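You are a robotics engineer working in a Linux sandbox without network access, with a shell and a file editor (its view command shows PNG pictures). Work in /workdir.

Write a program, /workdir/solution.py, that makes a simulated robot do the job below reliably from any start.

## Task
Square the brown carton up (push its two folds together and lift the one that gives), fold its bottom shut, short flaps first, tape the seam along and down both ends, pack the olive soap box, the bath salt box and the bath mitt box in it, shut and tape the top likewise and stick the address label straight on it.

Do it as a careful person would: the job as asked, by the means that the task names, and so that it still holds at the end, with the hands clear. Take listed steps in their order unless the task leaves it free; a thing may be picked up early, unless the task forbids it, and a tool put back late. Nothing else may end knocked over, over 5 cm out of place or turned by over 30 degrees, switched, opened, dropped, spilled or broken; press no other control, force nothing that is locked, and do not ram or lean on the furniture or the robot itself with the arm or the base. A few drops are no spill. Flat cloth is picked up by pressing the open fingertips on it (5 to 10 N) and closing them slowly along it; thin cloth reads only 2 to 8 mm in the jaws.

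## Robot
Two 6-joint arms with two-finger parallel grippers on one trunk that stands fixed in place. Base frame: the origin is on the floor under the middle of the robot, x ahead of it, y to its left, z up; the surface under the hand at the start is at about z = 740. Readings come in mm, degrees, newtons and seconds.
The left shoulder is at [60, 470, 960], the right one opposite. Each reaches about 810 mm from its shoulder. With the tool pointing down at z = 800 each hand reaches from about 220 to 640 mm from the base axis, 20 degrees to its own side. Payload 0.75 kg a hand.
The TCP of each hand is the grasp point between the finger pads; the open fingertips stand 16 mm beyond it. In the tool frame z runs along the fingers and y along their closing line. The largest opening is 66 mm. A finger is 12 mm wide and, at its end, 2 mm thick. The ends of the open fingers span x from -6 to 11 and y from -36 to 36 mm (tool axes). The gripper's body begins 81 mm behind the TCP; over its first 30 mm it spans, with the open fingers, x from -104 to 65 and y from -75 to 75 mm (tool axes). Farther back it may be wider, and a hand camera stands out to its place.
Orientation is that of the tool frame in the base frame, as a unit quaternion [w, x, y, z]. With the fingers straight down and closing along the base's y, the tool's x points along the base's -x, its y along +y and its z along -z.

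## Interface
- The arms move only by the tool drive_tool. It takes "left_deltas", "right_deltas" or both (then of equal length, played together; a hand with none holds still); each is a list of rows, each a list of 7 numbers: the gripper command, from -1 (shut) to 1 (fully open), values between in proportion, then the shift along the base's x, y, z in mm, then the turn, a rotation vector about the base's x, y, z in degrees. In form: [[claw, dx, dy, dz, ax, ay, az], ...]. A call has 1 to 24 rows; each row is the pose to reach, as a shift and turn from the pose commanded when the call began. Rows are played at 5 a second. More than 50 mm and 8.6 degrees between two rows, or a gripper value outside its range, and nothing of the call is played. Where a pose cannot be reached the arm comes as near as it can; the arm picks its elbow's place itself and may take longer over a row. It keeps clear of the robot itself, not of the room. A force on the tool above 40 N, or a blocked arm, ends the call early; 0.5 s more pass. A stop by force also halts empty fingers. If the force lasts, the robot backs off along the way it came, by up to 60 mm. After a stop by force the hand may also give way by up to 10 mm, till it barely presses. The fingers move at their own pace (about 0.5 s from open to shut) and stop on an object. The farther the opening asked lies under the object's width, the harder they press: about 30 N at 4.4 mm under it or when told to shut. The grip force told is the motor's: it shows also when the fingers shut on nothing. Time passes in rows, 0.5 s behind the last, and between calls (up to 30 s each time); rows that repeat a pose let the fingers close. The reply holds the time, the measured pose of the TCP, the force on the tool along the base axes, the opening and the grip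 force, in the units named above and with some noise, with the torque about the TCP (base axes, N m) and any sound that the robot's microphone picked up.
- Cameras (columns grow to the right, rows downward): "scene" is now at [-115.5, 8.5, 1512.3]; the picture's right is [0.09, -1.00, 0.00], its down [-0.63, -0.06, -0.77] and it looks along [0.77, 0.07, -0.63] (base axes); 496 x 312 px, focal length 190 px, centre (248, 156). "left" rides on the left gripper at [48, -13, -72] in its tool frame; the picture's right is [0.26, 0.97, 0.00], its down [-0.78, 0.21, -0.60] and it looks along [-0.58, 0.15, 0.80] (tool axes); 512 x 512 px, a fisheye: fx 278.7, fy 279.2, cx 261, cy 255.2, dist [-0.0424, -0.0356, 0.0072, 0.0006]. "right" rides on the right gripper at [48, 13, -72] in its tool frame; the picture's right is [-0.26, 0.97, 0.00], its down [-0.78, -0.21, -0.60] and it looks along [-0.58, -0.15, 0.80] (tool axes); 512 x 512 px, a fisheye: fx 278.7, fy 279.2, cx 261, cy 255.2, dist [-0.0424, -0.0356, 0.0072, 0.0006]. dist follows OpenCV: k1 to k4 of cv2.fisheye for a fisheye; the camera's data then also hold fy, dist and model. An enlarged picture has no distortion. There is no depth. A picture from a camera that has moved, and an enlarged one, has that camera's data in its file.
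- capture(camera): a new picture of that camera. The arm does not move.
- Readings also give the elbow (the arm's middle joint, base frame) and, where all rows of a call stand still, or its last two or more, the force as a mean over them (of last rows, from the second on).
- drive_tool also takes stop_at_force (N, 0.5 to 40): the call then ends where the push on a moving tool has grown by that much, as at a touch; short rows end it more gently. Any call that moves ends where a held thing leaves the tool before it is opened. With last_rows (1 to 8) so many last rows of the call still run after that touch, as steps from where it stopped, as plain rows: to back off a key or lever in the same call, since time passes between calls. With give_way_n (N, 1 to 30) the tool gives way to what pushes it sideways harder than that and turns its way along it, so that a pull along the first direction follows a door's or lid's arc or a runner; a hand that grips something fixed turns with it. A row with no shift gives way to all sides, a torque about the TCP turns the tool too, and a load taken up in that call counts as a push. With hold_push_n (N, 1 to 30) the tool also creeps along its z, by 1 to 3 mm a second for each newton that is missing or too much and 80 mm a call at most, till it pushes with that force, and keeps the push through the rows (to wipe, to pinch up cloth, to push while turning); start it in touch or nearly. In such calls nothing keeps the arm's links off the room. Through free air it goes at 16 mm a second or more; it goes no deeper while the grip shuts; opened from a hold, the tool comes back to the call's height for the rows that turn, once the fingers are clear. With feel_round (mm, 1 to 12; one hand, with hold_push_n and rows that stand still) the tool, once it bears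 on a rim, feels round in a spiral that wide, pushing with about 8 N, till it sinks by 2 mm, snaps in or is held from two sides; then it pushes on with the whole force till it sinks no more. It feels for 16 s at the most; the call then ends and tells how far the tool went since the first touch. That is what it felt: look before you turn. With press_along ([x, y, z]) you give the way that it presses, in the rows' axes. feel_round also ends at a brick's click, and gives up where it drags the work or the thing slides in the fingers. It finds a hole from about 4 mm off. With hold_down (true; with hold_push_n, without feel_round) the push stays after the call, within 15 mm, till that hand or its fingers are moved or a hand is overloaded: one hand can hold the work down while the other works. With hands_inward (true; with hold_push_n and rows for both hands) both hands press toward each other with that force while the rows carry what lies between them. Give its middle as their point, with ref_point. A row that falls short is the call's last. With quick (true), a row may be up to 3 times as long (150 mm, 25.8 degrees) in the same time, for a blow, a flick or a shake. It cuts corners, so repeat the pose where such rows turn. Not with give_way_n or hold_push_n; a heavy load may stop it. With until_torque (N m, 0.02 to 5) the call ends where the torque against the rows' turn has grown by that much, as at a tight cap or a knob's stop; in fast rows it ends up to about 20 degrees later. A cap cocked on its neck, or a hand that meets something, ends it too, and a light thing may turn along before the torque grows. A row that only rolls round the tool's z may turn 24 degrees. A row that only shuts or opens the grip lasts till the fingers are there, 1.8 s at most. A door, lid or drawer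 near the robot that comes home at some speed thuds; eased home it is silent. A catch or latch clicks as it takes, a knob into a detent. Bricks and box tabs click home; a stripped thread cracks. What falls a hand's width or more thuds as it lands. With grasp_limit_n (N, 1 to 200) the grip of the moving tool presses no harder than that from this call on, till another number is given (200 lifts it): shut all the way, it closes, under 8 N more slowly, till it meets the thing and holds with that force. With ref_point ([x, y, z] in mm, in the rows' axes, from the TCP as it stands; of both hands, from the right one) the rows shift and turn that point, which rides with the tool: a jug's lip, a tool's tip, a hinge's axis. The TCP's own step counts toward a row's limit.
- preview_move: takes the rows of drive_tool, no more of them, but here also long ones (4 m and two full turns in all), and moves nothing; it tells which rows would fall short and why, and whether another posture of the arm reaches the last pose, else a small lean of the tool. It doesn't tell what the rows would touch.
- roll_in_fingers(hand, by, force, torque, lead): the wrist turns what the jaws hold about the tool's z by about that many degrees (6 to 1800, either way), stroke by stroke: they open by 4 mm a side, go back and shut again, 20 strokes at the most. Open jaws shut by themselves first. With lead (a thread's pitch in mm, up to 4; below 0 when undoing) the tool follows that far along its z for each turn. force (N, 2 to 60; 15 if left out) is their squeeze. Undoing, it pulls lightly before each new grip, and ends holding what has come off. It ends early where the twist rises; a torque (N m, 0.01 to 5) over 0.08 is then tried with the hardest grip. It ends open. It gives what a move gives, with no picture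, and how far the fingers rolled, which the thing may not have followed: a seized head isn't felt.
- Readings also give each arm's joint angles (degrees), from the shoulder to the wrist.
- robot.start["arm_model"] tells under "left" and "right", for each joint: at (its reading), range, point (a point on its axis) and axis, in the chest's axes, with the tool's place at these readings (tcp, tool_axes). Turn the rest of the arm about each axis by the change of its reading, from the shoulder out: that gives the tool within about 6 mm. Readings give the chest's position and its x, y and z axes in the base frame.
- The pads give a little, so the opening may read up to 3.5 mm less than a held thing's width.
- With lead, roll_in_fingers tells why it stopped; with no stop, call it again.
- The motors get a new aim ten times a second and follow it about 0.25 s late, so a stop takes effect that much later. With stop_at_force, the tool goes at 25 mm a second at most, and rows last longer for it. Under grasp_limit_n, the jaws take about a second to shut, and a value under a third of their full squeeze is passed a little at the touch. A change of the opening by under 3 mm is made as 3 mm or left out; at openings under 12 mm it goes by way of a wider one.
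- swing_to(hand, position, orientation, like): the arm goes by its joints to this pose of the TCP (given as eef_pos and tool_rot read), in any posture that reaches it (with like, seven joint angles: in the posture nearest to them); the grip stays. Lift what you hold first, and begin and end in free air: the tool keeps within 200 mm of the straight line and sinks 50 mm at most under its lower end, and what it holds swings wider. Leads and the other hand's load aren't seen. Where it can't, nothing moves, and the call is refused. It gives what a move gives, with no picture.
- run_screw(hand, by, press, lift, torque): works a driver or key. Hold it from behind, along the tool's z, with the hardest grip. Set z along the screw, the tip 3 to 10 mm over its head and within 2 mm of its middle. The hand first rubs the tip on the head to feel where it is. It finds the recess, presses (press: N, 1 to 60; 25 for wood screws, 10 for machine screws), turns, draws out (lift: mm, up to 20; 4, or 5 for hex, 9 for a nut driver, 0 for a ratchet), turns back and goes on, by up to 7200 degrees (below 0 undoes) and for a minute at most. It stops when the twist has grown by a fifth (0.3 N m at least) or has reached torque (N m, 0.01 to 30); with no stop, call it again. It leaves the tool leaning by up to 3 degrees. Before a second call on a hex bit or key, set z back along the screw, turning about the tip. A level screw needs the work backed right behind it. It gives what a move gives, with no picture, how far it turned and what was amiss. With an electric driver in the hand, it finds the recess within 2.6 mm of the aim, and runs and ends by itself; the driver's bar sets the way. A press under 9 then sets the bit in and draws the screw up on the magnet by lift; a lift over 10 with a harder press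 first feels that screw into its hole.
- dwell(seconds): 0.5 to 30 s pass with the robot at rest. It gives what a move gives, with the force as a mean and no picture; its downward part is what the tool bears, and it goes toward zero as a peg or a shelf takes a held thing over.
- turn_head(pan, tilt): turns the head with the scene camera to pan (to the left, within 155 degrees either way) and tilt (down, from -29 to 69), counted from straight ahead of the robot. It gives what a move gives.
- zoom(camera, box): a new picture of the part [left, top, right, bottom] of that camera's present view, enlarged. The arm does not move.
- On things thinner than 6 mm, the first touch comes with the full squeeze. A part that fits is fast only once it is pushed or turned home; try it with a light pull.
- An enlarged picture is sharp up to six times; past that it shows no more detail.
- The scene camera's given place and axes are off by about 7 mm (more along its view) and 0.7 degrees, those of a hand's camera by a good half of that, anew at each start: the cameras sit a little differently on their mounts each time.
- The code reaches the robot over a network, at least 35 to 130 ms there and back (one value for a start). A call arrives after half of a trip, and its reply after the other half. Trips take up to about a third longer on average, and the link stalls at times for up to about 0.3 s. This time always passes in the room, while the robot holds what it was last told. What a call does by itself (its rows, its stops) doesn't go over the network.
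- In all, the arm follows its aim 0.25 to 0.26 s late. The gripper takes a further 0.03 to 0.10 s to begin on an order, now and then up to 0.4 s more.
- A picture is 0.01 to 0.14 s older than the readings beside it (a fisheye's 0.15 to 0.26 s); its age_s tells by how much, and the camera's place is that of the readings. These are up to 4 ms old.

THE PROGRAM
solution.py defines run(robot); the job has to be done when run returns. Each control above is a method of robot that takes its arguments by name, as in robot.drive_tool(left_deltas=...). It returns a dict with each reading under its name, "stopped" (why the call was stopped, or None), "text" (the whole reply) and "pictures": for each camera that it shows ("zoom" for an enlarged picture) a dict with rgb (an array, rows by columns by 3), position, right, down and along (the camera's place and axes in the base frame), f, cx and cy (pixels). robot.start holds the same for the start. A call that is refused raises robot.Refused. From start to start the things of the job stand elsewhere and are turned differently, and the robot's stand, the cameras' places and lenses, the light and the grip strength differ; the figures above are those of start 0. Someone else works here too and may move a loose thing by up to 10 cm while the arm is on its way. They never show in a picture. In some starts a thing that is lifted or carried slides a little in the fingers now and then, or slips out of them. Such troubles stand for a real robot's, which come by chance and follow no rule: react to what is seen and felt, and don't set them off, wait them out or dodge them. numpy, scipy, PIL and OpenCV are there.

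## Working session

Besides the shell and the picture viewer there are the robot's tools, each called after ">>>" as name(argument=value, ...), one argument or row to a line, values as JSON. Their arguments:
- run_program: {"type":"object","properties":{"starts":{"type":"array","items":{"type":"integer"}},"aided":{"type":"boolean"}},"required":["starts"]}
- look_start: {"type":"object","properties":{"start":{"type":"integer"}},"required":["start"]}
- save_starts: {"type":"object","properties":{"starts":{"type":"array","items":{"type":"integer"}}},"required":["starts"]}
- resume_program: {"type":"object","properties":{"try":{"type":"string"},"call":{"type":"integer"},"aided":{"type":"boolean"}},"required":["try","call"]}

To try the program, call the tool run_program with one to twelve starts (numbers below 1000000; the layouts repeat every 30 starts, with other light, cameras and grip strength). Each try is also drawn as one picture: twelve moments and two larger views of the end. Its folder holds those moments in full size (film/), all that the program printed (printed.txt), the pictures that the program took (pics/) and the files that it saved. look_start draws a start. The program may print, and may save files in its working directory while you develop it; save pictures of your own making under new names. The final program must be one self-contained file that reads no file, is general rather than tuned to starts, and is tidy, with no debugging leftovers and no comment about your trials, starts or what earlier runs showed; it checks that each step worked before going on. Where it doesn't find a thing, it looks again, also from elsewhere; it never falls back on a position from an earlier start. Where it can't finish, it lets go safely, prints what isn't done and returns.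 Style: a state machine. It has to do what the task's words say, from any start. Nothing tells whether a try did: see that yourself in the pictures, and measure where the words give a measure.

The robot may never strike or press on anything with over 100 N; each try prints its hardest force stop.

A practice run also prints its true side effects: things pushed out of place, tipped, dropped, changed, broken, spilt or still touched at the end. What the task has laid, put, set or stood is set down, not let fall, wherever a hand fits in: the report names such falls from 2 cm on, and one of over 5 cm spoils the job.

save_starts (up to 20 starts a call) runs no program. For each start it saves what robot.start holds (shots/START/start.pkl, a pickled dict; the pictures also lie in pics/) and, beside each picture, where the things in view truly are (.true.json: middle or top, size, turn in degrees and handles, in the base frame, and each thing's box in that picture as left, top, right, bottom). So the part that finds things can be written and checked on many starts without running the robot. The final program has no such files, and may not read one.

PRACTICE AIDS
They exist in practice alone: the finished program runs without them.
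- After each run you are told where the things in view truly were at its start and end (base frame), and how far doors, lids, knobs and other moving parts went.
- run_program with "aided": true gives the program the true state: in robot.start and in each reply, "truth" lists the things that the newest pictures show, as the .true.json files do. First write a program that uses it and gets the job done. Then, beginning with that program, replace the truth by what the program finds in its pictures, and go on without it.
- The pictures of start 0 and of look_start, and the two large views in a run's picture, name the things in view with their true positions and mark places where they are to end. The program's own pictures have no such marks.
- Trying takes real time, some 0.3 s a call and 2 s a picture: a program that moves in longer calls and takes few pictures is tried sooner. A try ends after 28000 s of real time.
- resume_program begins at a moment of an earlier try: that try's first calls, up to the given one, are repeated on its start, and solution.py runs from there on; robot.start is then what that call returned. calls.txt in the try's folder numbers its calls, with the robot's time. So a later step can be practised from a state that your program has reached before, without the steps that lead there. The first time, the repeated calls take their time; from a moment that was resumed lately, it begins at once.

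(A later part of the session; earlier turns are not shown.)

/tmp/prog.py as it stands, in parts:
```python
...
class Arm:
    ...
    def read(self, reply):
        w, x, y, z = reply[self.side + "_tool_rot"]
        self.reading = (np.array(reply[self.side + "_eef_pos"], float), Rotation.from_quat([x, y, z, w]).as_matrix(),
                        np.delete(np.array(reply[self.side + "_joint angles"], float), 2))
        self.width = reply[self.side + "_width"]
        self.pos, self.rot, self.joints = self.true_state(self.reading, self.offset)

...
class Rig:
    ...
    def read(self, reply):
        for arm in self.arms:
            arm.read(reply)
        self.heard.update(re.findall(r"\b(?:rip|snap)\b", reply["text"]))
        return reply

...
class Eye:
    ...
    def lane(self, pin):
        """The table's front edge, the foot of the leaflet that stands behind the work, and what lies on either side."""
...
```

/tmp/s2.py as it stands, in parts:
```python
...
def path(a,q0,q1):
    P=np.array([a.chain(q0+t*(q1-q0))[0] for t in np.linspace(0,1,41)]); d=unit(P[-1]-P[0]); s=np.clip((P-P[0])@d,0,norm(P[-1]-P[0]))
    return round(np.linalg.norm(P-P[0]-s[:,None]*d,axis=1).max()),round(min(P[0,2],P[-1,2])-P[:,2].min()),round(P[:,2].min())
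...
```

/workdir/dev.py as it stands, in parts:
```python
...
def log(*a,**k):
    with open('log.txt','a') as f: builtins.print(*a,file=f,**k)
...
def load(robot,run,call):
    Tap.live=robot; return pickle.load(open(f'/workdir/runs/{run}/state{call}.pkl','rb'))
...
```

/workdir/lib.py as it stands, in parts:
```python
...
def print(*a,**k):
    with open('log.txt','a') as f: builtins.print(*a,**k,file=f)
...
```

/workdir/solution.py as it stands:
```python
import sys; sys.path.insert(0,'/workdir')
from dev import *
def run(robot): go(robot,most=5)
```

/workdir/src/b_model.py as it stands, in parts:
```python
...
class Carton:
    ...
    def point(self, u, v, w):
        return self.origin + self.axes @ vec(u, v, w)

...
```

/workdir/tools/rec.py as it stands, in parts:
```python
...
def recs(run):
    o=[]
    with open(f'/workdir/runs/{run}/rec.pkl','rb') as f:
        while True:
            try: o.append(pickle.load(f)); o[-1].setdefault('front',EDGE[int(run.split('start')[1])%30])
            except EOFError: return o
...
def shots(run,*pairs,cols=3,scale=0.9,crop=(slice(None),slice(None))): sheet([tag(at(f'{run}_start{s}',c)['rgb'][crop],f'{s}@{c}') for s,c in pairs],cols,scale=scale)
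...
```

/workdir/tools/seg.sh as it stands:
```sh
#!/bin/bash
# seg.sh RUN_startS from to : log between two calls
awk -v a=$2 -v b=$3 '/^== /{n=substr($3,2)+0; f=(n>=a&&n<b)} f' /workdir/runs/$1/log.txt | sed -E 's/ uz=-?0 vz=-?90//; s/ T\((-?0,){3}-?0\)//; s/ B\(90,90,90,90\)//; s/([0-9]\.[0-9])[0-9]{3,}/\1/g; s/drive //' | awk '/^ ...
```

>>> run_program(
  starts=[291168,732187,478534,948381,736674,714687,752422,834370,241230],
  aided=true,
)

```text
start 291168: the program ran to its end; ended at 980 s after 616 calls; force stops 0; side effects: none; picture: runs/103_start291168/film.png
truly, at the start (base frame, mm): brown carton middle [450.0, 112.0, 742.0], turned -83.0 degrees; olive soap box middle [532.0, 284.0, 776.0], turned 5.0 degrees; brown carton inside top [409.0, 107.0, 813.0], turned -83.0 degrees; bath salt box middle [566.0, 365.0, 781.0], turned 5.0 degrees; bath mitt box middle [525.0, 440.0, 779.0], turned 5.0 degrees; address label middle [424.0, -397.0, 815.0], turned -62.0 degrees; brown carton back bottom flap middle [385.0, -37.0, 751.0], turned to 0.0 degrees (shut 90.0, open 0.0); brown carton back wall middle [468.0, -27.0, 751.0], turned to 178.0 degrees (shut 90.0, open 0.0); brown carton front bottom flap middle [367.0, 101.0, 742.0], turned to 0.0 degrees (shut 90.0, open 0.0); brown carton left bottom flap middle [367.0, 132.0, 748.0], turned to 0.0 degrees (shut 90.0, open 0.0); red tape gun middle [464.0, -197.0, 769.0], turned -2.0 degrees; gift board middle [546.0, 363.0, 744.0], turned 5.0 degrees; brown carton back top flap middle [551.0, -16.0, 751.0], turned to 0.0 degrees (shut 90.0, open 0.0); brown carton left wall middle [446.0, 142.0, 748.0], turned to 2.0 degrees (shut 90.0, open 0.0); brown carton left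 top flap middle [526.0, 152.0, 748.0], turned to 0.0 degrees (shut 90.0, open 0.0); brown carton front top flap middle [533.0, 122.0, 742.0], turned to 0.0 degrees (shut 90.0, open 0.0)
truly, at the end (base frame, mm): brown carton middle [322.0, -42.0, 790.0], turned 152.0 degrees; olive soap box middle [347.0, 12.0, 771.0], turned -118.0 degrees; brown carton inside top [355.0, 21.0, 748.0], turned 152.0 degrees; bath salt box middle [399.0, -25.0, 780.0], turned -118.0 degrees; bath mitt box middle [304.0, 42.0, 778.0], turned -116.0 degrees; address label middle [351.0, -17.0, 840.0], turned -117.0 degrees
truly, parts that move: brown carton back bottom flap turns from 90 (shut) to 0 (open) degrees: 0 at the start, -82.9 to 90.4 on the way, 90 at the end; brown carton back wall turns from 90 (shut) to 0 (open) degrees: 178 at the start, 45 to 178 on the way, 91.6 at the end; brown carton front bottom flap turns from 90 (shut) to 0 (open) degrees: 0 at the start, -1.5 to 90.7 on the way, 90 at the end; brown carton left bottom flap turns from 90 (shut) to 0 (open) degrees: 0 at the start, 0 to 122.2 on the way, 89.7 at the end; brown carton back top flap turns from 90 (shut) to 0 (open) degrees: 0 at the start, -1.5 to 90.3 on the way, 90.3 at the end; brown carton left wall turns from 90 (shut) to 0 (open) degrees: 2 at the start, 2 to 135 on the way, 88.4 at the end; brown carton left top flap turns from 90 (shut) to 0 (open) degrees: 0 at the start, -2 to 107 on the way, 89.9 at the end; brown carton front top flap turns from 90 (shut) to 0 (open) degrees: 0 at the start, -1.3 to 90.7 on the way, 90.3 at the end

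start 732187: the program ran to its end; ended at 1030 s after 605 calls; force stops 0; side effects: none; picture: runs/103_start732187/film.png
truly, at the start (base frame, mm): olive soap box middle [377.0, 542.0, 776.0], turned -126.0 degrees; brown carton inside top [438.0, 144.0, 813.0], turned -90.0 degrees; bath salt box middle [416.0, 464.0, 781.0], turned -126.0 degrees; bath mitt box middle [499.0, 446.0, 779.0], turned -126.0 degrees; address label middle [435.0, -373.0, 815.0], turned -91.0 degrees; gift board middle [428.0, 480.0, 744.0], turned -126.0 degrees; brown carton left bottom flap middle [400.0, 175.0, 748.0], turned to 0.0 degrees (shut 90.0, open 0.0); brown carton back bottom flap middle [395.0, 5.0, 751.0], turned to 0.0 degrees (shut 90.0, open 0.0); brown carton left wall middle [480.0, 174.0, 748.0], turned to 2.0 degrees (shut 90.0, open 0.0); brown carton front bottom flap middle [396.0, 145.0, 742.0], turned to 0.0 degrees (shut 90.0, open 0.0); brown carton back wall middle [479.0, 4.0, 751.0], turned to 178.0 degrees (shut 90.0, open 0.0); brown carton left top flap middle [560.0, 174.0, 748.0], turned to 0.0 degrees (shut 90.0, open 0.0); brown carton front top flap middle [564.0, 144.0, 742.0], turned to 0.0 degrees (shut 90.0, open 0.0); red tape gun middle [497.0, -172.0, 769.0], turned -4.0 degrees; brown carton back top flap middle [563.0, 4.0, 751.0], turned to 0.0 degrees (shut 90.0, open 0.0)
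truly, at the end (base frame, mm): brown carton middle [329.0, -34.0, 790.0], turned 152.0 degrees; olive soap box middle [352.0, 16.0, 771.0], turned 64.0 degrees; brown carton inside top [363.0, 30.0, 748.0], turned 152.0 degrees; bath salt box middle [406.0, -19.0, 780.0], turned 65.0 degrees; bath mitt box middle [309.0, 45.0, 778.0], turned 62.0 degrees; address label middle [370.0, -15.0, 840.0], turned -118.0 degrees; gift board middle [428.0, 480.0, 744.0], turned -126.0 degrees
truly, parts that move: brown carton left bottom flap turns from 90 (shut) to 0 (open) degrees: 0 at the start, 0 to 122.5 on the way, 89.7 at the end; brown carton back bottom flap turns from 90 (shut) to 0 (open) degrees: 0 at the start, -74.5 to 90.3 on the way, 90 at the end; brown carton left wall turns from 90 (shut) to 0 (open) degrees: 2 at the start, 2 to 135 on the way, 89.8 at the end; brown carton front bottom flap turns from 90 (shut) to 0 (open) degrees: 0 at the start, -1.5 to 90.8 on the way, 90 at the end; brown carton back wall turns from 90 (shut) to 0 (open) degrees: 178 at the start, 45 to 178 on the way, 90.2 at the end; brown carton left top flap turns from 90 (shut) to 0 (open) degrees: 0 at the start, -2.4 to 107 on the way, 90 at the end; brown carton front top flap turns from 90 (shut) to 0 (open) degrees: 0 at the start, -1.6 to 90.7 on the way, 90.3 at the end; brown carton back top flap turns from 90 (shut) to 0 (open) degrees: 0 at the start, -0.8 to 90.4 on the way, 90.3 at the end

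start 478534: the program ran to its end; ended at 1032 s after 641 calls; force stops 0; side effects: none; picture: runs/103_start478534/film.png
truly, at the start (base frame, mm): brown carton middle [388.0, 116.0, 742.0], turned -79.0 degrees; olive soap box middle [460.0, 409.0, 776.0], turned -14.0 degrees; brown carton inside top [347.0, 108.0, 813.0], turned -79.0 degrees; bath salt box middle [518.0, 474.0, 781.0], turned -14.0 degrees; bath mitt box middle [503.0, 559.0, 779.0], turned -14.0 degrees; address label middle [424.0, -371.0, 815.0], turned -83.0 degrees; brown carton back bottom flap middle [333.0, -37.0, 751.0], turned to 0.0 degrees (shut 90.0, open 0.0); brown carton back wall middle [416.0, -21.0, 751.0], turned to 178.0 degrees (shut 90.0, open 0.0); brown carton front bottom flap middle [306.0, 100.0, 742.0], turned to 0.0 degrees (shut 90.0, open 0.0); brown carton left bottom flap middle [304.0, 130.0, 748.0], turned to 0.0 degrees (shut 90.0, open 0.0); brown carton left wall middle [382.0, 146.0, 748.0], turned to 2.0 degrees (shut 90.0, open 0.0); brown carton back top flap middle [498.0, -4.0, 751.0], turned to 0.0 degrees (shut 90.0, open 0.0); brown carton front top flap middle [470.0, 133.0, 742.0], turned to 0.0 degrees (shut 90.0, open 0.0); brown carton left top flap middle [461.0, 161.0, 748.0], turned to 0.0 degrees (shut 90.0, open 0.0); red tape gun middle [483.0, -173.0, 769.0], turned 3.0 degrees; gift board middle [498.0, 479.0, 744.0], turned -14.0 degrees
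truly, at the end (base frame, mm): brown carton middle [330.0, -39.0, 790.0], turned 151.0 degrees; olive soap box middle [356.0, 15.0, 771.0], turned -118.0 degrees; brown carton inside top [365.0, 24.0, 748.0], turned 151.0 degrees; bath salt box middle [407.0, -19.0, 780.0], turned -118.0 degrees; bath mitt box middle [314.0, 44.0, 778.0], turned -118.0 degrees; address label middle [363.0, -13.0, 840.0], turned -122.0 degrees
truly, parts that move: brown carton back bottom flap turns from 90 (shut) to 0 (open) degrees: 0 at the start, -72.6 to 90.4 on the way, 90 at the end; brown carton back wall turns from 90 (shut) to 0 (open) degrees: 178 at the start, 45 to 178 on the way, 91.1 at the end; brown carton front bottom flap turns from 90 (shut) to 0 (open) degrees: 0 at the start, -1.3 to 90.4 on the way, 90 at the end; brown carton left bottom flap turns from 90 (shut) to 0 (open) degrees: 0 at the start, 0 to 123.7 on the way, 89.7 at the end; brown carton left wall turns from 90 (shut) to 0 (open) degrees: 2 at the start, 2 to 135 on the way, 88.9 at the end; brown carton back top flap turns from 90 (shut) to 0 (open) degrees: 0 at the start, -0.7 to 90.3 on the way, 90.3 at the end; brown carton front top flap turns from 90 (shut) to 0 (open) degrees: 0 at the start, -1.9 to 90.6 on the way, 90.3 at the end; brown carton left top flap turns from 90 (shut) to 0 (open) degrees: 0 at the start, 0 to 106.8 on the way, 89.9 at the end

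start 948381: the program ran to its end; ended at 1096 s after 646 calls; force stops 1, the hardest at 40 N; side effects: none; picture: runs/103_start948381/film.png
truly, at the start (base frame, mm): olive soap box middle [364.0, 586.0, 776.0], turned -113.0 degrees; brown carton inside top [396.0, 256.0, 813.0], turned -128.0 degrees; bath salt box middle [421.0, 519.0, 781.0], turned -113.0 degrees; bath mitt box middle [506.0, 521.0, 779.0], turned -113.0 degrees; address label middle [383.0, -322.0, 815.0], turned -90.0 degrees; brown carton back top flap middle [410.0, 69.0, 751.0], turned to 0.0 degrees (shut 90.0, open 0.0); brown carton back wall middle [344.0, 120.0, 751.0], turned to 178.0 degrees (shut 90.0, open 0.0); brown carton right bottom flap middle [262.0, 145.0, 744.0], turned to -0.0 degrees (shut 90.0, open 0.0); red tape gun middle [447.0, -149.0, 769.0], turned -4.0 degrees; brown carton back bottom flap middle [277.0, 171.0, 751.0], turned to 0.0 degrees (shut 90.0, open 0.0); gift board middle [428.0, 537.0, 744.0], turned -113.0 degrees; brown carton front top flap middle [496.0, 180.0, 742.0], turned to 0.0 degrees (shut 90.0, open 0.0); brown carton left bottom flap middle [384.0, 303.0, 748.0], turned to 0.0 degrees (shut 90.0, open 0.0); brown carton left top flap middle [511.0, 206.0, 748.0], turned to 0.0 degrees (shut 90.0, open 0.0); brown carton left wall middle [447.0, 255.0, 748.0], turned to 2.0 degrees (shut 90.0, open 0.0); brown carton front bottom flap middle [363.0, 282.0, 742.0], turned to 0.0 degrees (shut 90.0, open 0.0)
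truly, at the end (base frame, mm): brown carton middle [338.0, -14.0, 790.0], turned 154.0 degrees; olive soap box middle [362.0, 41.0, 771.0], turned 65.0 degrees; brown carton inside top [370.0, 51.0, 748.0], turned 154.0 degrees; bath salt box middle [418.0, 6.0, 780.0], turned 65.0 degrees; bath mitt box middle [320.0, 74.0, 778.0], turned 66.0 degrees; address label middle [370.0, 9.0, 840.0], turned -118.0 degrees; gift board middle [428.0, 537.0, 744.0], turned -113.0 degrees
truly, parts that move: brown carton back top flap turns from 90 (shut) to 0 (open) degrees: 0 at the start, -3.2 to 90.3 on the way, 90.3 at the end; brown carton back wall turns from 90 (shut) to 0 (open) degrees: 178 at the start, 45 to 178 on the way, 90.8 at the end; brown carton right bottom flap turns from 90 (shut) to 0 (open) degrees: -0 at the start, -0.1 to 112.1 on the way, 89.7 at the end; brown carton back bottom flap turns from 90 (shut) to 0 (open) degrees: 0 at the start, -80.4 to 90.4 on the way, 90 at the end; brown carton front top flap turns from 90 (shut) to 0 (open) degrees: 0 at the start, -0.8 to 90.8 on the way, 90.3 at the end; brown carton left bottom flap turns from 90 (shut) to 0 (open) degrees: 0 at the start, 0 to 128.1 on the way, 89.7 at the end; brown carton left top flap turns from 90 (shut) to 0 (open) degrees: 0 at the start, -3.4 to 107.8 on the way, 89.9 at the end; brown carton left wall turns from 90 (shut) to 0 (open) degrees: 2 at the start, 2 to 135 on the way, 89.2 at the end

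start 736674: the program ran to its end; ended at 1001 s after 616 calls; force stops 0; side effects: none; picture: runs/103_start736674/film.png
truly, at the start (base frame, mm): olive soap box middle [650.0, 460.0, 776.0], turned 102.0 degrees; brown carton inside top [473.0, 196.0, 813.0], turned -135.0 degrees; bath salt box middle [565.0, 483.0, 781.0], turned 102.0 degrees; bath mitt box middle [496.0, 433.0, 779.0], turned 102.0 degrees; address label middle [517.0, -326.0, 815.0], turned -109.0 degrees; brown carton back wall middle [405.0, 67.0, 751.0], turned to 178.0 degrees (shut 90.0, open 0.0); brown carton back top flap middle [464.0, 8.0, 751.0], turned to 0.0 degrees (shut 90.0, open 0.0); brown carton right bottom flap middle [327.0, 102.0, 744.0], turned to -0.0 degrees (shut 90.0, open 0.0); brown carton back bottom flap middle [345.0, 126.0, 751.0], turned to 0.0 degrees (shut 90.0, open 0.0); red tape gun middle [494.0, -141.0, 769.0], turned 7.0 degrees; brown carton front top flap middle [563.0, 107.0, 742.0], turned to 0.0 degrees (shut 90.0, open 0.0); brown carton front bottom flap middle [444.0, 225.0, 742.0], turned to 0.0 degrees (shut 90.0, open 0.0); brown carton left wall middle [524.0, 188.0, 748.0], turned to 2.0 degrees (shut 90.0, open 0.0); brown carton left top flap middle [581.0, 131.0, 748.0], turned to 0.0 degrees (shut 90.0, open 0.0); brown carton left bottom flap middle [467.0, 244.0, 748.0], turned to 0.0 degrees (shut 90.0, open 0.0); label feeder middle [553.0, -338.0, 777.0], turned -109.0 degrees
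truly, at the end (base frame, mm): brown carton middle [355.0, -15.0, 790.0], turned 152.0 degrees; olive soap box middle [386.0, 51.0, 771.0], turned 63.0 degrees; brown carton inside top [389.0, 49.0, 748.0], turned 152.0 degrees; bath salt box middle [429.0, 6.0, 780.0], turned 64.0 degrees; bath mitt box middle [339.0, 68.0, 778.0], turned 61.0 degrees; address label middle [361.0, 19.0, 840.0], turned -119.0 degrees
truly, parts that move: brown carton back wall turns from 90 (shut) to 0 (open) degrees: 178 at the start, 45 to 178 on the way, 90.9 at the end; brown carton back top flap turns from 90 (shut) to 0 (open) degrees: 0 at the start, -1.5 to 90.3 on the way, 90.3 at the end; brown carton right bottom flap turns from 90 (shut) to 0 (open) degrees: -0 at the start, -0.1 to 105.9 on the way, 89.7 at the end; brown carton back bottom flap turns from 90 (shut) to 0 (open) degrees: 0 at the start, -80.4 to 90.3 on the way, 90 at the end; brown carton front top flap turns from 90 (shut) to 0 (open) degrees: 0 at the start, -0.7 to 90.7 on the way, 90.3 at the end; brown carton front bottom flap turns from 90 (shut) to 0 (open) degrees: 0 at the start, -1.4 to 90.5 on the way, 90 at the end; brown carton left wall turns from 90 (shut) to 0 (open) degrees: 2 at the start, 2 to 135 on the way, 89.1 at the end; brown carton left top flap turns from 90 (shut) to 0 (open) degrees: 0 at the start, -0.5 to 105 on the way, 89.9 at the end

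start 714687: the program ran to its end; ended at 1074 s after 669 calls; force stops 1, the hardest at 40 N; side effects: none; picture: runs/103_start714687/film.png
truly, at the start (base frame, mm): brown carton middle [497.0, 168.0, 742.0], turned -85.0 degrees; olive soap box middle [502.0, 554.0, 776.0], turned 170.0 degrees; brown carton inside top [455.0, 164.0, 813.0], turned -85.0 degrees; bath salt box middle [450.0, 484.0, 781.0], turned 170.0 degrees; bath mitt box middle [471.0, 401.0, 779.0], turned 170.0 degrees; address label middle [506.0, -308.0, 815.0], turned -102.0 degrees; brown carton back bottom flap middle [425.0, 21.0, 751.0], turned to 0.0 degrees (shut 90.0, open 0.0); brown carton left bottom flap middle [415.0, 191.0, 748.0], turned to 0.0 degrees (shut 90.0, open 0.0); gift board middle [469.0, 480.0, 744.0], turned 170.0 degrees; brown carton left wall middle [495.0, 198.0, 748.0], turned to 2.0 degrees (shut 90.0, open 0.0); brown carton front bottom flap middle [414.0, 161.0, 742.0], turned to 0.0 degrees (shut 90.0, open 0.0); brown carton back wall middle [509.0, 28.0, 751.0], turned to 178.0 degrees (shut 90.0, open 0.0); red tape gun middle [512.0, -140.0, 769.0], turned 10.0 degrees; brown carton left top flap middle [574.0, 204.0, 748.0], turned to 0.0 degrees (shut 90.0, open 0.0); brown carton back top flap middle [592.0, 35.0, 751.0], turned to 0.0 degrees (shut 90.0, open 0.0)
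truly, at the end (base frame, mm): brown carton middle [354.0, -15.0, 790.0], turned 153.0 degrees; olive soap box middle [381.0, 40.0, 771.0], turned 64.0 degrees; brown carton inside top [386.0, 49.0, 748.0], turned 153.0 degrees; bath salt box middle [428.0, 6.0, 780.0], turned 64.0 degrees; bath mitt box middle [337.0, 67.0, 778.0], turned 63.0 degrees; address label middle [362.0, 21.0, 840.0], turned -117.0 degrees; gift board middle [469.0, 480.0, 744.0], turned 170.0 degrees
truly, parts that move: brown carton back bottom flap turns from 90 (shut) to 0 (open) degrees: 0 at the start, -81 to 90.3 on the way, 90 at the end; brown carton left bottom flap turns from 90 (shut) to 0 (open) degrees: 0 at the start, 0 to 121.2 on the way, 89.7 at the end; brown carton left wall turns from 90 (shut) to 0 (open) degrees: 2 at the start, 2 to 135 on the way, 89.9 at the end; brown carton front bottom flap turns from 90 (shut) to 0 (open) degrees: 0 at the start, -1.4 to 90.6 on the way, 90 at the end; brown carton back wall turns from 90 (shut) to 0 (open) degrees: 178 at the start, 45 to 178 on the way, 90.1 at the end; brown carton left top flap turns from 90 (shut) to 0 (open) degrees: 0 at the start, -1.3 to 105.6 on the way, 89.9 at the end; brown carton back top flap turns from 90 (shut) to 0 (open) degrees: 0 at the start, -2 to 90.4 on the way, 90.3 at the end; brown carton front top flap turns from 90 (shut) to 0 (open) degrees: 0 at the start, -1.5 to 90.7 on the way, 90.2 at the end

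start 752422: the program ran to its end; ended at 1043 s after 634 calls; force stops 0; side effects: none; picture: runs/103_start752422/film.png
truly, at the start (base frame, mm): brown carton middle [403.0, 146.0, 742.0], turned -94.0 degrees; olive soap box middle [463.0, 521.0, 776.0], turned -180.0 degrees; brown carton inside top [361.0, 149.0, 813.0], turned -94.0 degrees; bath salt box middle [423.0, 443.0, 781.0], turned -180.0 degrees; bath mitt box middle [458.0, 365.0, 779.0], turned -180.0 degrees; address label middle [365.0, -369.0, 815.0], turned -95.0 degrees; brown carton back bottom flap middle [310.0, 13.0, 751.0], turned to 0.0 degrees (shut 90.0, open 0.0); brown carton back wall middle [393.0, 7.0, 751.0], turned to 178.0 degrees (shut 90.0, open 0.0); brown carton front bottom flap middle [320.0, 152.0, 742.0], turned to 0.0 degrees (shut 90.0, open 0.0); gift board middle [443.0, 443.0, 744.0], turned -180.0 degrees; brown carton left bottom flap middle [326.0, 182.0, 748.0], turned to 0.0 degrees (shut 90.0, open 0.0); brown carton back top flap middle [477.0, 1.0, 751.0], turned to 0.0 degrees (shut 90.0, open 0.0); brown carton left wall middle [405.0, 176.0, 748.0], turned to 2.0 degrees (shut 90.0, open 0.0); brown carton front top flap middle [487.0, 140.0, 742.0], turned to 0.0 degrees (shut 90.0, open 0.0); brown carton left top flap middle [485.0, 170.0, 748.0], turned to 0.0 degrees (shut 90.0, open 0.0); red tape gun middle [445.0, -190.0, 769.0], turned 8.0 degrees
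truly, at the end (base frame, mm): brown carton middle [330.0, -41.0, 790.0], turned 152.0 degrees; olive soap box middle [354.0, 10.0, 771.0], turned 62.0 degrees; brown carton inside top [364.0, 22.0, 748.0], turned 152.0 degrees; bath salt box middle [408.0, -27.0, 780.0], turned 61.0 degrees; bath mitt box middle [315.0, 37.0, 778.0], turned 62.0 degrees; address label middle [364.0, -21.0, 840.0], turned -121.0 degrees
truly, parts that move: brown carton back bottom flap turns from 90 (shut) to 0 (open) degrees: 0 at the start, -73.1 to 90.4 on the way, 90 at the end; brown carton back wall turns from 90 (shut) to 0 (open) degrees: 178 at the start, 45 to 178 on the way, 90.7 at the end; brown carton front bottom flap turns from 90 (shut) to 0 (open) degrees: 0 at the start, -1 to 90.5 on the way, 90 at the end; brown carton left bottom flap turns from 90 (shut) to 0 (open) degrees: 0 at the start, 0 to 125.7 on the way, 89.7 at the end; brown carton back top flap turns from 90 (shut) to 0 (open) degrees: 0 at the start, -1.8 to 90.4 on the way, 90.3 at the end; brown carton left wall turns from 90 (shut) to 0 (open) degrees: 2 at the start, 2 to 135 on the way, 89.3 at the end; brown carton front top flap turns from 90 (shut) to 0 (open) degrees: 0 at the start, -1.3 to 90.8 on the way, 90.3 at the end; brown carton left top flap turns from 90 (shut) to 0 (open) degrees: 0 at the start, -2.3 to 107.5 on the way, 90 at the end

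start 834370: the program ran to its end; ended at 1049 s after 648 calls; force stops 1, the hardest at 40 N; side effects: none; picture: runs/103_start834370/film.png
truly, at the start (base frame, mm): brown carton middle [433.0, 193.0, 742.0], turned -76.0 degrees; olive soap box middle [400.0, 567.0, 776.0], turned -103.0 degrees; brown carton inside top [392.0, 183.0, 813.0], turned -76.0 degrees; bath salt box middle [467.0, 511.0, 781.0], turned -103.0 degrees; bath mitt box middle [551.0, 527.0, 779.0], turned -103.0 degrees; address label middle [432.0, -325.0, 815.0], turned -81.0 degrees; brown carton back bottom flap middle [385.0, 37.0, 751.0], turned to 0.0 degrees (shut 90.0, open 0.0); brown carton front bottom flap middle [352.0, 173.0, 742.0], turned to 0.0 degrees (shut 90.0, open 0.0); brown carton left bottom flap middle [348.0, 203.0, 748.0], turned to 0.0 degrees (shut 90.0, open 0.0); brown carton back wall middle [467.0, 57.0, 751.0], turned to 178.0 degrees (shut 90.0, open 0.0); brown carton left wall middle [426.0, 222.0, 748.0], turned to 2.0 degrees (shut 90.0, open 0.0); red tape gun middle [425.0, -163.0, 769.0], turned -2.0 degrees; brown carton back top flap middle [548.0, 77.0, 751.0], turned to 0.0 degrees (shut 90.0, open 0.0); brown carton front top flap middle [515.0, 213.0, 742.0], turned to 0.0 degrees (shut 90.0, open 0.0); brown carton left top flap middle [504.0, 241.0, 748.0], turned to 0.0 degrees (shut 90.0, open 0.0); gift board middle [471.0, 530.0, 744.0], turned -103.0 degrees
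truly, at the end (base frame, mm): brown carton middle [324.0, -27.0, 790.0], turned 153.0 degrees; olive soap box middle [349.0, 25.0, 771.0], turned 63.0 degrees; brown carton inside top [357.0, 37.0, 748.0], turned 153.0 degrees; bath salt box middle [404.0, -11.0, 780.0], turned 63.0 degrees; bath mitt box middle [312.0, 56.0, 778.0], turned 63.0 degrees; address label middle [360.0, -5.0, 840.0], turned -118.0 degrees; gift board middle [471.0, 530.0, 744.0], turned -103.0 degrees
truly, parts that move: brown carton back bottom flap turns from 90 (shut) to 0 (open) degrees: 0 at the start, -93.3 to 90.4 on the way, 90 at the end; brown carton front bottom flap turns from 90 (shut) to 0 (open) degrees: 0 at the start, -0.4 to 90.6 on the way, 90 at the end; brown carton left bottom flap turns from 90 (shut) to 0 (open) degrees: 0 at the start, 0 to 122.8 on the way, 89.7 at the end; brown carton back wall turns from 90 (shut) to 0 (open) degrees: 178 at the start, 45 to 178 on the way, 90.6 at the end; brown carton left wall turns from 90 (shut) to 0 (open) degrees: 2 at the start, 2 to 135 on the way, 89.4 at the end; brown carton back top flap turns from 90 (shut) to 0 (open) degrees: 0 at the start, -1.1 to 90.4 on the way, 90.3 at the end; brown carton front top flap turns from 90 (shut) to 0 (open) degrees: 0 at the start, -1.3 to 90.8 on the way, 90.3 at the end; brown carton left top flap turns from 90 (shut) to 0 (open) degrees: 0 at the start, -2.5 to 107.8 on the way, 89.9 at the end

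start 241230: the program ran to its end; ended at 1069 s after 667 calls; force stops 0; side effects: none; picture: runs/103_start241230/film.png
truly, at the start (base frame, mm): brown carton middle [391.0, 262.0, 742.0], turned -69.0 degrees; olive soap box middle [541.0, 544.0, 776.0], turned 111.0 degrees; brown carton inside top [352.0, 247.0, 813.0], turned -69.0 degrees; bath salt box middle [454.0, 553.0, 781.0], turned 111.0 degrees; bath mitt box middle [394.0, 492.0, 779.0], turned 111.0 degrees; address label middle [409.0, -316.0, 815.0], turned -117.0 degrees; brown carton back bottom flap middle [362.0, 101.0, 751.0], turned to 0.0 degrees (shut 90.0, open 0.0); brown carton back wall middle [441.0, 131.0, 751.0], turned to 178.0 degrees (shut 90.0, open 0.0); red tape gun middle [424.0, -161.0, 769.0], turned 1.0 degrees; brown carton left wall middle [380.0, 290.0, 748.0], turned to 2.0 degrees (shut 90.0, open 0.0); brown carton left bottom flap middle [305.0, 261.0, 748.0], turned to 0.0 degrees (shut 90.0, open 0.0); brown carton left top flap middle [455.0, 318.0, 748.0], turned to 0.0 degrees (shut 90.0, open 0.0); brown carton back top flap middle [519.0, 161.0, 751.0], turned to 0.0 degrees (shut 90.0, open 0.0); brown carton front bottom flap middle [313.0, 232.0, 742.0], turned to 0.0 degrees (shut 90.0, open 0.0); brown carton front top flap middle [469.0, 292.0, 742.0], turned to 0.0 degrees (shut 90.0, open 0.0); gift board middle [461.0, 534.0, 744.0], turned 111.0 degrees
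truly, at the end (base frame, mm): brown carton middle [331.0, -28.0, 790.0], turned 153.0 degrees; olive soap box middle [356.0, 19.0, 771.0], turned 64.0 degrees; brown carton inside top [363.0, 36.0, 748.0], turned 153.0 degrees; bath salt box middle [407.0, -16.0, 780.0], turned 63.0 degrees; bath mitt box middle [314.0, 51.0, 778.0], turned 64.0 degrees; address label middle [366.0, -2.0, 840.0], turned -117.0 degrees; gift board middle [461.0, 534.0, 744.0], turned 111.0 degrees
truly, parts that move: brown carton back bottom flap turns from 90 (shut) to 0 (open) degrees: 0 at the start, -75.1 to 90.4 on the way, 90 at the end; brown carton back wall turns from 90 (shut) to 0 (open) degrees: 178 at the start, 45 to 178 on the way, 91 at the end; brown carton left wall turns from 90 (shut) to 0 (open) degrees: 2 at the start, 2 to 135 on the way, 89 at the end; brown carton left bottom flap turns from 90 (shut) to 0 (open) degrees: 0 at the start, 0 to 122.7 on the way, 89.7 at the end; brown carton left top flap turns from 90 (shut) to 0 (open) degrees: 0 at the start, -2.1 to 107.6 on the way, 90 at the end; brown carton back top flap turns from 90 (shut) to 0 (open) degrees: 0 at the start, -1.3 to 90.4 on the way, 90.3 at the end; brown carton front bottom flap turns from 90 (shut) to 0 (open) degrees: 0 at the start, -1.5 to 90.5 on the way, 90 at the end; brown carton front top flap turns from 90 (shut) to 0 (open) degrees: 0 at the start, -0.4 to 90.7 on the way, 90.3 at the end
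```

```bash
cd /workdir; cp v/solution_101.py solution.py
for d in runs/103_*; do echo "### $d"; awk '/^== /{s=$2" "$3} /^!!|force on the tool|out of reach|refused/{print "  ["s"] " substr($0,1,230)}' $d/log.txt; grep -c '^== ' $d/log.txt; grep '^== ' $d/log.txt | awk '{print $2}' | sort | uniq -c | awk '($2 ~ /tape_first|fold_near|take_gun|fold_short|spread/ && $1>2)||($2=="recover")||($2=="give_up")||($2=="take_box"&&$1>3){printf "  %s x%s",$2,$1} END{print ""}'; done; cat tools/walls.sh
```

```text
### runs/103_start241230
  [set_box_in @403] !! set box in: the bath salt box has not come to stand in the carton
60
  recover x1  take_box x4
### runs/103_start291168
  [turn_over @307]   refused [-43.  -17.7 100.5   0.1  97.1 -42.9] [ 54.    3.2 140.4 -13.8 -28.1  99.1]
54

### runs/103_start478534
  [raise_flap_further @106]   refused [ 45.5  51.8  55.1  32.6  39.7 -50.2] [-43.  -17.6 100.8   0.   96.8 -43. ]
  [turn_over @326]   refused [-43.1 -17.6 100.6   0.2  96.9 -43.1] [ 52.2   8.3 132.9 -26.2 -27.  107.9]
  [lay_label @597]   refused [  1.2 -27.3 139.3  34.9  40.7  56.1] [  79.7   35.7   79.5  -62.4   74.4 -148.3]
55

### runs/103_start714687
  [return_gun @311] [319] drive R p(454,-172,768) e[ 2.6 -1.2  6.3] F(1,0,0) w49.8 right hand out of reach, approached as far as the arm can: row 1 (row 1: the arm can't take that pose from this posture; short by 0.0 mm and 3.0 degrees)
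  [take_box @355] !! take box: a move was stopped (stopped in row 1 (left hand): the held thing left the tool; the commanded pose is now the measured one)
  [take_box @373] !! take box: a move was stopped (stopped in row 4 (left hand): the held thing left the tool; the commanded pose is now the measured one)
  [cut_tape @594] [595] drive R p(150,171,888) e[-122.2   60.1 -211.6] F(1,-10,-3) w22.6 stopped in row 5 (right hand): the force on the tool passed its limit at 40 N (the readings are from after the stop); the commanded pose is now the measured on
63
  recover x2  take_box x5
### runs/103_start732187
  [lay_label @564]   refused [  8.2 -21.7 130.4  18.6  45.6  85.8] [  79.8   36.5   78.2  -62.4   74.4 -149. ]
54

### runs/103_start736674
54

### runs/103_start752422
55

### runs/103_start834370
  [square @166] [177] drive R p(469,-158,816) e[ 20.6 -28.4  22.4] F(6,2,1) w0.0 stopped in row 5 (right hand): the force on the tool passed its limit at 40 N (the readings are from after the stop); the commanded pose is now the measured one
  [lay_label @607]   refused [ 13.4 -18.  127.5  21.2  46.2  80.3] [  79.8   37.1   76.9  -62.5   74.  -149.9]
55

### runs/103_start948381
  [take_label @597] [605] drive R p(336,-331,832) e[ 2.  -0.9  5. ] F(-7,-4,16) w0.2 stopped in row 1 (right hand): the force on the tool passed its limit at 40 N (the readings are from after the stop); the commanded pose is now the measured one
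56

#!/bin/bash
# walls.sh RUN : last-wall pushes and tape checks
cd /workdir; for d in runs/$1_*; do echo -n "--- $d"; awk '/^== /{st=$2; if(st=="tape_last_end") printf "\n%s", $3} st=="tape_last_end"&&/^  (push|down)/{gsub(/\[/,"",$0); printf " %s%.1f/%.1f/%d", substr($1,1,1),$2,$3,$4} (st=="tape_last_end"||st=="cut_tape")&&/heard/{sub(/.*heard: /,""); printf " <%s>", $0} /^  tape \[/{gsub(/[],[]/,""); m=99; for(i=2;i<=14;i++) if($i<m) m=$i; printf "  => seam %s wall %s %s %s", m,$15,$16,$17} /^!!/{printf " !!%s", substr($0,4,30)}' $d/log.txt; echo; done | cut -c1-260
```

```bash
cd /workdir; tools/seg.sh 103_start241230 395 470 | cut -c1-200; echo ------; tools/seg.sh 103_start834370 160 200 | cut -c1-220; echo -----; tools/seg.sh 103_start948381 597 612 | cut -c1-250; echo ----; tools/seg.sh 103_start714687 350 420 | cut -c1-200; tools/walls.sh 103
```

```text
set_box_in@403:  e791  glim[404] mid(360,39,790) u-26 th=90  ERR(0,4,-1) yaw-178 th2 
  conf[405] mid(360,39,790) u-26 th=90  ERR(0,4,-1) yaw-178 th2 
  box[414] slot,w (54,-25) [788.0, 861.0] yaw -1 tilt 10
  set down 43.8 41.6
!! set box in: the bath salt box has not come to stand in the carton
recover@414:review_packing@422:  wide[424] mid(362,38,790) u-26 th=90  err(66,131,0) yaw2 tilt90
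place_carton@426:take_box@426:  salt box[428] (451,559) 112 err(-4,6) 0
  salt box[432] (451,559) 113 err(-4,6) 1
set_box_in@438:  e756  glim[439] mid(359,38,790) u-27 th=90  ERR(1,2,-1) yaw-55 th2 
  conf[440] mid(359,38,790) u-27 th=90  ERR(1,2,-1) yaw-55 th1 
  box[451] slot,w (59,-30) [751.0, 825.0] yaw 0 tilt 11
  set down 5.9 41.6
  box[455] slot,w (65,-30) [747.0, 813.0] yaw -1 tilt 0
  look[457] mid(363,38,790) u-27 th=90  err(67,132,0) yaw1 tilt90
place_carton@457:take_box@457:  mitt box[459] (391,497) 112 err(-3,5) 0
  mitt box[463] (391,497) 113 err(-3,5) 2
set_box_in@468:  e740  glim[469] mid(362,39,790) u-27 th=90  ERR(4,3,-1) yaw-55 th1 
  conf[470] mid(362,37,790) u-27 th=90  ERR(4,2,-1) yaw-55 th1 
  box[482] slot,w (-48,-12) [756.0, 824.0] yaw 0 tilt 10
  set down 9.9 28.9
  box[486] slot,w (-50,-13) [747.0, 809.0] yaw 0 tilt 0
  look[488] mid(361,37,790) u-27 th=90  err(66,131,0) yaw1 tilt90
------
make_room@166:square@166:  pin 357 0
  conf[169] mid(466,42,777) u-89 uz=0 vz=0 th=28 B(0,0,-42,0)  ERR(7,1,-2) yaw1 th-1 
[177] R p(469,-158,816) e[ 20.6 -28.4  22.4] F(6,2,1) w0.0 stopped in row 5 (right hand): the force on the tool passed its limit at 40 N (the readings
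  pushed[182] mid(459,156,793) u-90 uz=-0 vz=-0 th=135 B(0,0,-42,0)
  look[189] mid(465,119,813) u-83 uz=0 vz=0 th=88 B(0,0,-39,0)  err(7,8,0) yaw0 tilt0
stand_up@189:  conf[192] mid(465,120,813) u-83 uz=0 vz=0 th=87 B(0,0,-39,0)  ERR(7,6,0) yaw-0 th-3 
  carried[197] mid(361,47,920) u-28 uz=-0 vz=-80 th=87 B(0,0,-49,0)
  look[202] mid(365,44,859) u-27 th=86 B(0,0,-45,0)  err(5,2,0) yaw1 tilt90
-----
take_label@597:  ss label[599] (377,-327) -90 err(-6,-5) 0
  plan ((54.0, (50, 10, -90), 1), (54.0, (33, 10, -90), 1))
  ss label[603] (377,-327) -90 err(-6,-5) 0
[605] R p(336,-331,832) e[ 2.  -0.9  5. ] F(-7,-4,16) w0.2 stopped in row 1 (right hand): the force on the tool passed its limit at 40 N (the readings
  label[607] (390,-321,826) yaw -92.0 tilt 0 [815.0, 837.0] tip (352,-324,826) w 0.2 place (362,6,840) -116
  label[610] (325,-324,942) yaw -89.0 tilt 69 [899.0, 985.0] tip (306,-327,973) w 0.0 place (362,6,840) -116
  white 0.0
lay_label@611:  look[612] mid(363,46,790) u-26 th=89 T(90,90,90,90)  ERR(-9,-3,0) yaw-54 th-0 
  conf[614] mid(364,46,790) u-27 th=90 T(90,90,90,90)  ERR(-2,-3,0) yaw-53 th1 
  label[617] (371,8,848) yaw -118.0 tilt 0 [840.0, 856.0] tip (336,20,851) w 0.0 place (362,6,840) -116
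----
place_carton@355:take_box@355:  soap box[357] (503,553) 170 err(1,-1) 0
  soap box[361] (504,552) -8 err(2,-2) 2
[365] L p(517,547,836) e[ 29.6   0.5 -56.3] F(-3,-1,0) w0.0 stopped in row 1 (left hand): the held thing left the tool; the commanded pose is now the 
!! take box: a move was stopped (stopped in row 1 (left hand): the held thing left the tool; the commanded pose is now the measured one)
recover@365:review_packing@368:  wide[370] mid(389,51,790) u-26 th=90  err(68,129,0) yaw1 tilt90
place_carton@373:take_box@373:  soap box[375] (505,547) 172 err(0,-2) 0
  soap box[379] (507,548) 174 err(2,-1) 2
[384] L p(495,542,881) e[  5.4  -0.5 -11.1] F(-5,0,-1) w6.7 stopped in row 4 (left hand): the held thing left the tool; the commanded pose is now the 
!! take box: a move was stopped (stopped in row 4 (left hand): the held thing left the tool; the commanded pose is now the measured one)
recover@384:review_packing@387:  wide[389] mid(389,50,790) u-26 th=90  err(68,128,0) yaw1 tilt90
place_carton@392:take_box@392:  soap box[394] (507,543) 175 err(2,-1) 0
  soap box[398] (507,543) -4 err(2,-1) 1
set_box_in@404:  e835  glim[405] mid(388,50,790) u-26 th=90  ERR(3,-1,-1) yaw-53 th0 
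  conf[406] mid(388,50,790) u-26 th=92  ERR(3,-1,-1) yaw-53 th2 
  box[420] slot,w (-2,-13) [743.0, 800.0] yaw 0 tilt 0
  set down -5.5 35.7
  box[424] slot,w (-2,-13) [744.0, 800.0] yaw 0 tilt 0
  look[426] mid(388,48,790) u-26 th=92  err(69,127,0) yaw1 tilt90
--- runs/103_start241230
@289 p2.0/21.6/-5 <rip> p3.5/22.1/-11 d5.0/22.9/-11 <rip> d5.0/23.4/-11 d5.0/23.7/-10 <snap>  => seam 60 wall 50 52 49 !!set box in: the bath salt box 
@584 p2.0/21.6/1 <rip> p3.5/21.8/1 <rip> d5.0/24.4/-15 <snap, rip> d5.0/25.2/-9 d5.0/25.5/-4 <snap>  => seam 58 wall 27 28 25
--- runs/103_start291168
@278 p2.0/22.0/-1 <rip> p3.5/23.2/-8 <rip> d3.8/25.8/-16 d3.8/27.3/-9 d3.8/27.3/-2 <snap>  => seam 59 wall 53 53 52
@532 p2.0/22.0/-1 p3.5/23.2/-7 p3.8/24.1/-8 <rip> p4.1/25.2/-8 d4.4/26.7/-8 d4.4/27.5/-5 d4.4/27.5/-2 <snap>  => seam 57 wall 43 36 36
--- runs/103_start478534
@297 p2.0/21.6/-4 <rip> p3.5/21.6/-4 <rip> d5.0/22.1/-8 <rip> d5.0/22.1/-9 d5.0/22.1/-9 <snap>  => seam 60 wall 60 57 55
@554 p2.0/21.6/-5 p3.5/21.8/-6 <rip> p5.0/22.4/-11 d6.5/23.5/-16 <rip> d6.5/23.5/-14 <snap, rip> d6.5/23.5/-11 <snap>  => seam 56 wall 27 19 17
--- runs/103_start714687
@296 p2.0/21.9/2 <rip> p3.5/22.6/-2 <rip> d3.8/25.3/-17 d3.8/26.2/-9 d3.8/26.2/-2 <snap>  => seam 58 wall 58 58 52 !!take box: a move was stopped ( !!take box: a move was stopped (
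@582 p2.0/21.9/-3 p3.5/22.6/-10 p3.8/23.0/-10 <rip> p5.3/23.4/-10 d6.8/23.6/-9 <rip> d6.8/23.9/-10 <snap, rip> d6.8/24.5/-10 <snap>  => seam 57 wall 42 45 35
--- runs/103_start732187
@279 p2.0/21.7/6 <rip> p3.5/21.7/5 <rip> d5.0/23.4/-7 d5.0/23.4/-4 d5.0/23.4/-2 <snap>  => seam 58 wall 55 52 52
@521 p2.0/21.7/-1 <rip> p3.5/21.7/-1 <rip> d5.0/23.2/-10 <rip> d5.0/23.6/-10 d5.0/23.9/-10 <snap>  => seam 57 wall 23 19 17
--- runs/103_start736674
@296 p2.0/21.7/1 <rip> p3.5/21.7/0 <rip> d5.0/22.4/-3 d5.0/22.6/-3 <rip> d5.0/22.7/-4 <snap>  => seam 60 wall 61 61 60
@537 p2.0/21.7/-1 <rip> p3.5/21.7/-1 <rip> d5.0/23.2/-13 <rip> d5.0/23.9/-13 <snap, rip> d5.0/24.2/-12 <snap>  => seam 58 wall 44 42 39
--- runs/103_start752422
@297 p2.0/21.7/0 <rip> p3.5/21.7/0 <rip> d5.0/22.4/-2 <rip> d5.0/22.4/-2 d5.0/22.5/-2 <snap>  => seam 62 wall 37 34 32
@554 p2.0/21.7/2 <rip> p3.5/21.8/2 <rip> d5.0/23.1/-7 <rip> d5.0/23.7/-7 <snap, rip> d5.0/24.1/-6 <snap>  => seam 60 wall 15 15 13
--- runs/103_start834370
@301 p2.0/21.8/-10 p3.5/22.6/-12 p3.8/22.6/-12 <rip> p5.3/22.6/-12 <rip> d6.8/24.8/-22 d6.8/27.0/-24 d6.8/27.4/-17 <snap>  => seam 59 wall 57 51 52
@561 p2.0/22.2/-3 <rip> p3.5/23.7/-11 <rip> d3.8/26.6/-16 d3.8/27.4/-7 d3.8/27.4/-4 <snap>  => seam 57 wall 31 27 28
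--- runs/103_start948381
@313 <rip> p2.0/21.8/-1 d3.5/22.0/-3 <rip> d3.5/22.0/-3 <rip> d3.5/22.0/-3 <snap>  => seam 61 wall 49 45 45
@569 <rip> p2.0/21.8/0 <rip> d3.5/23.6/-11 d3.5/23.9/-9 <rip> d3.5/23.9/-7 <snap, rip> <snap>  => seam 58 wall 25 25 19
```

```bash
cd /workdir; cat > /tmp/sq.py <<'E'
import sys,glob,re; sys.path.insert(0,'/workdir/tools')
from gunroom import *
rows=[]
for d in sorted(glob.glob('/workdir/runs/09[3568]_start*')+glob.glob('/workdir/runs/103_start*')):
    try: log=open(d+'/log.txt').read()
    except: continue
    for c in re.findall(r'== square @(\d+)',log)[:1]:
        job=pickle.load(open(f'{d}/state{c}.pkl','rb')); C=job.carton; g=job.lane.gun; u=C.axes[:,0]; hinge=C.point(100,-20,0)
        def gap(a,r):
            p=(hinge+r*(cos(a)*u+sin(a)*EZ)-g.origin)@g.axes; return max(np.hypot(*(p-ROLL)[:2])-52.5,p[2]-27)
        s=C.shear; n=int(d.split('start')[1])
        rows.append((round(min(gap(s-12,164),gap(s-11.5,146),gap(s-11,128))),round(s),n%30,n,round(C.origin[1]-job.lane.gun_side),'force' in log.split(f'== square @{c}')[1].split('==')[0]))
print(sorted(r[1] for r in rows))
for r in sorted(rows)[:14]: print(r)
E
python3 /tmp/sq.py; python3 - <<'E'
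import sys; sys.path.insert(0,'/workdir/tools')
from rec import *
print([ (r['call'],r['kind']) for r in recs('103_start834370') if 135<r['call']<200])
shots('103',(834370,155),(834370,169),(834370,182),(834370,189),cols=2,scale=1.1)
E
tools/seg.sh 103_start834370 95 170 | cut -c1-200
```

```text
[28, 28, 28, 28, 30, 30, 30, 30, 30, 30, 31, 31, 31, 31, 31, 32, 32, 32, 32, 32, 32, 32, 32, 33, 34, 38, 40, 40, 40, 40, 40, 40, 41, 41, 42, 42, 42, 42, 42, 43, 43, 44]
(-13, 28, 10, 834370, 203, True)
(-12, 28, 10, 809200, 204, True)
(-10, 30, 23, 835313, 203, False)
(-9, 31, 0, 241230, 203, False)
(-3, 31, 9, 155199, 233, False)
(-2, 31, 9, 202029, 232, False)
(0, 32, 9, 202029, 234, False)
(1, 32, 22, 752422, 206, False)
(2, 32, 15, 191805, 230, False)
(10, 30, 4, 618844, 206, False)
(10, 40, 10, 809200, 204, False)
(11, 38, 21, 948381, 207, False)
(11, 40, 14, 892814, 202, False)
(12, 41, 13, 793783, 203, False)
[(146, 'note'), (153, 'carton'), (156, 'confirm'), (160, 'note'), (166, 'carton'), (169, 'confirm'), (182, 'note'), (189, 'carton'), (192, 'confirm'), (197, 'note')]
raise_flap@103:  shadow 1.78
raise_flap_further@104:  conf[107] mid(473,111,746) u-96 uz=0 vz=0 th=2 B(0,0,-33,0)  ERR(7,1,0) yaw-0 th0 
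  look[122] mid(491,112,746) u-114 uz=0 vz=0 th=2 B(0,0,-24,0)  err(8,3,0) yaw-0 tilt0
open_carton@122:  pin 395 -18
  conf[125] mid(491,112,746) u-114 uz=0 vz=0 th=2 B(0,0,-24,0)  ERR(8,3,0) yaw0 th0 {(2, -1): 22}
  pushed[146] mid(515,185,813) u-113 uz=-0 vz=-0 th=96 B(0,0,-46,0)
  calib [19, 18] [-0.   0.4  0.1 -1.5 -1.5  3.1] [ 0.2 -0.  -0.1 -1.4 -0.4 -0.7] [ 0.8  0.1  0.2 -0.7 -2.7 -0.2] [np.float64(0.4), np.float64(0.2)]
  look[153] mid(493,129,779) u-110 uz=0 vz=0 th=30 B(0,0,-42,0)  err(6,2,0) yaw0 tilt0
make_room@153:  conf[156] mid(493,129,779) u-110 uz=0 vz=0 th=30 B(0,0,-42,0)  ERR(6,2,0) yaw-0 th1 
  carried[160] mid(459,33,792) u-90 uz=0 vz=-0 th=44 B(0,0,-42,0)
  look[166] mid(466,42,777) u-89 uz=0 vz=0 th=28 B(0,0,-42,0)  err(6,2,0) yaw1 tilt0
make_room@166:square@166:  pin 357 0
  conf[169] mid(466,42,777) u-89 uz=0 vz=0 th=28 B(0,0,-42,0)  ERR(7,1,-2) yaw1 th-1 
[177] R p(469,-158,816) e[ 20.6 -28.4  22.4] F(6,2,1) w0.0 stopped in row 5 (right hand): the force on the tool passed its limit at 40 N (the readings
  pushed[182] mid(459,156,793) u-90 uz=-0 vz=-0 th=135 B(0,0,-42,0)
  look[189] mid(465,119,813) u-83 uz=0 vz=0 th=88 B(0,0,-39,0)  err(7,8,0) yaw0 tilt0
```

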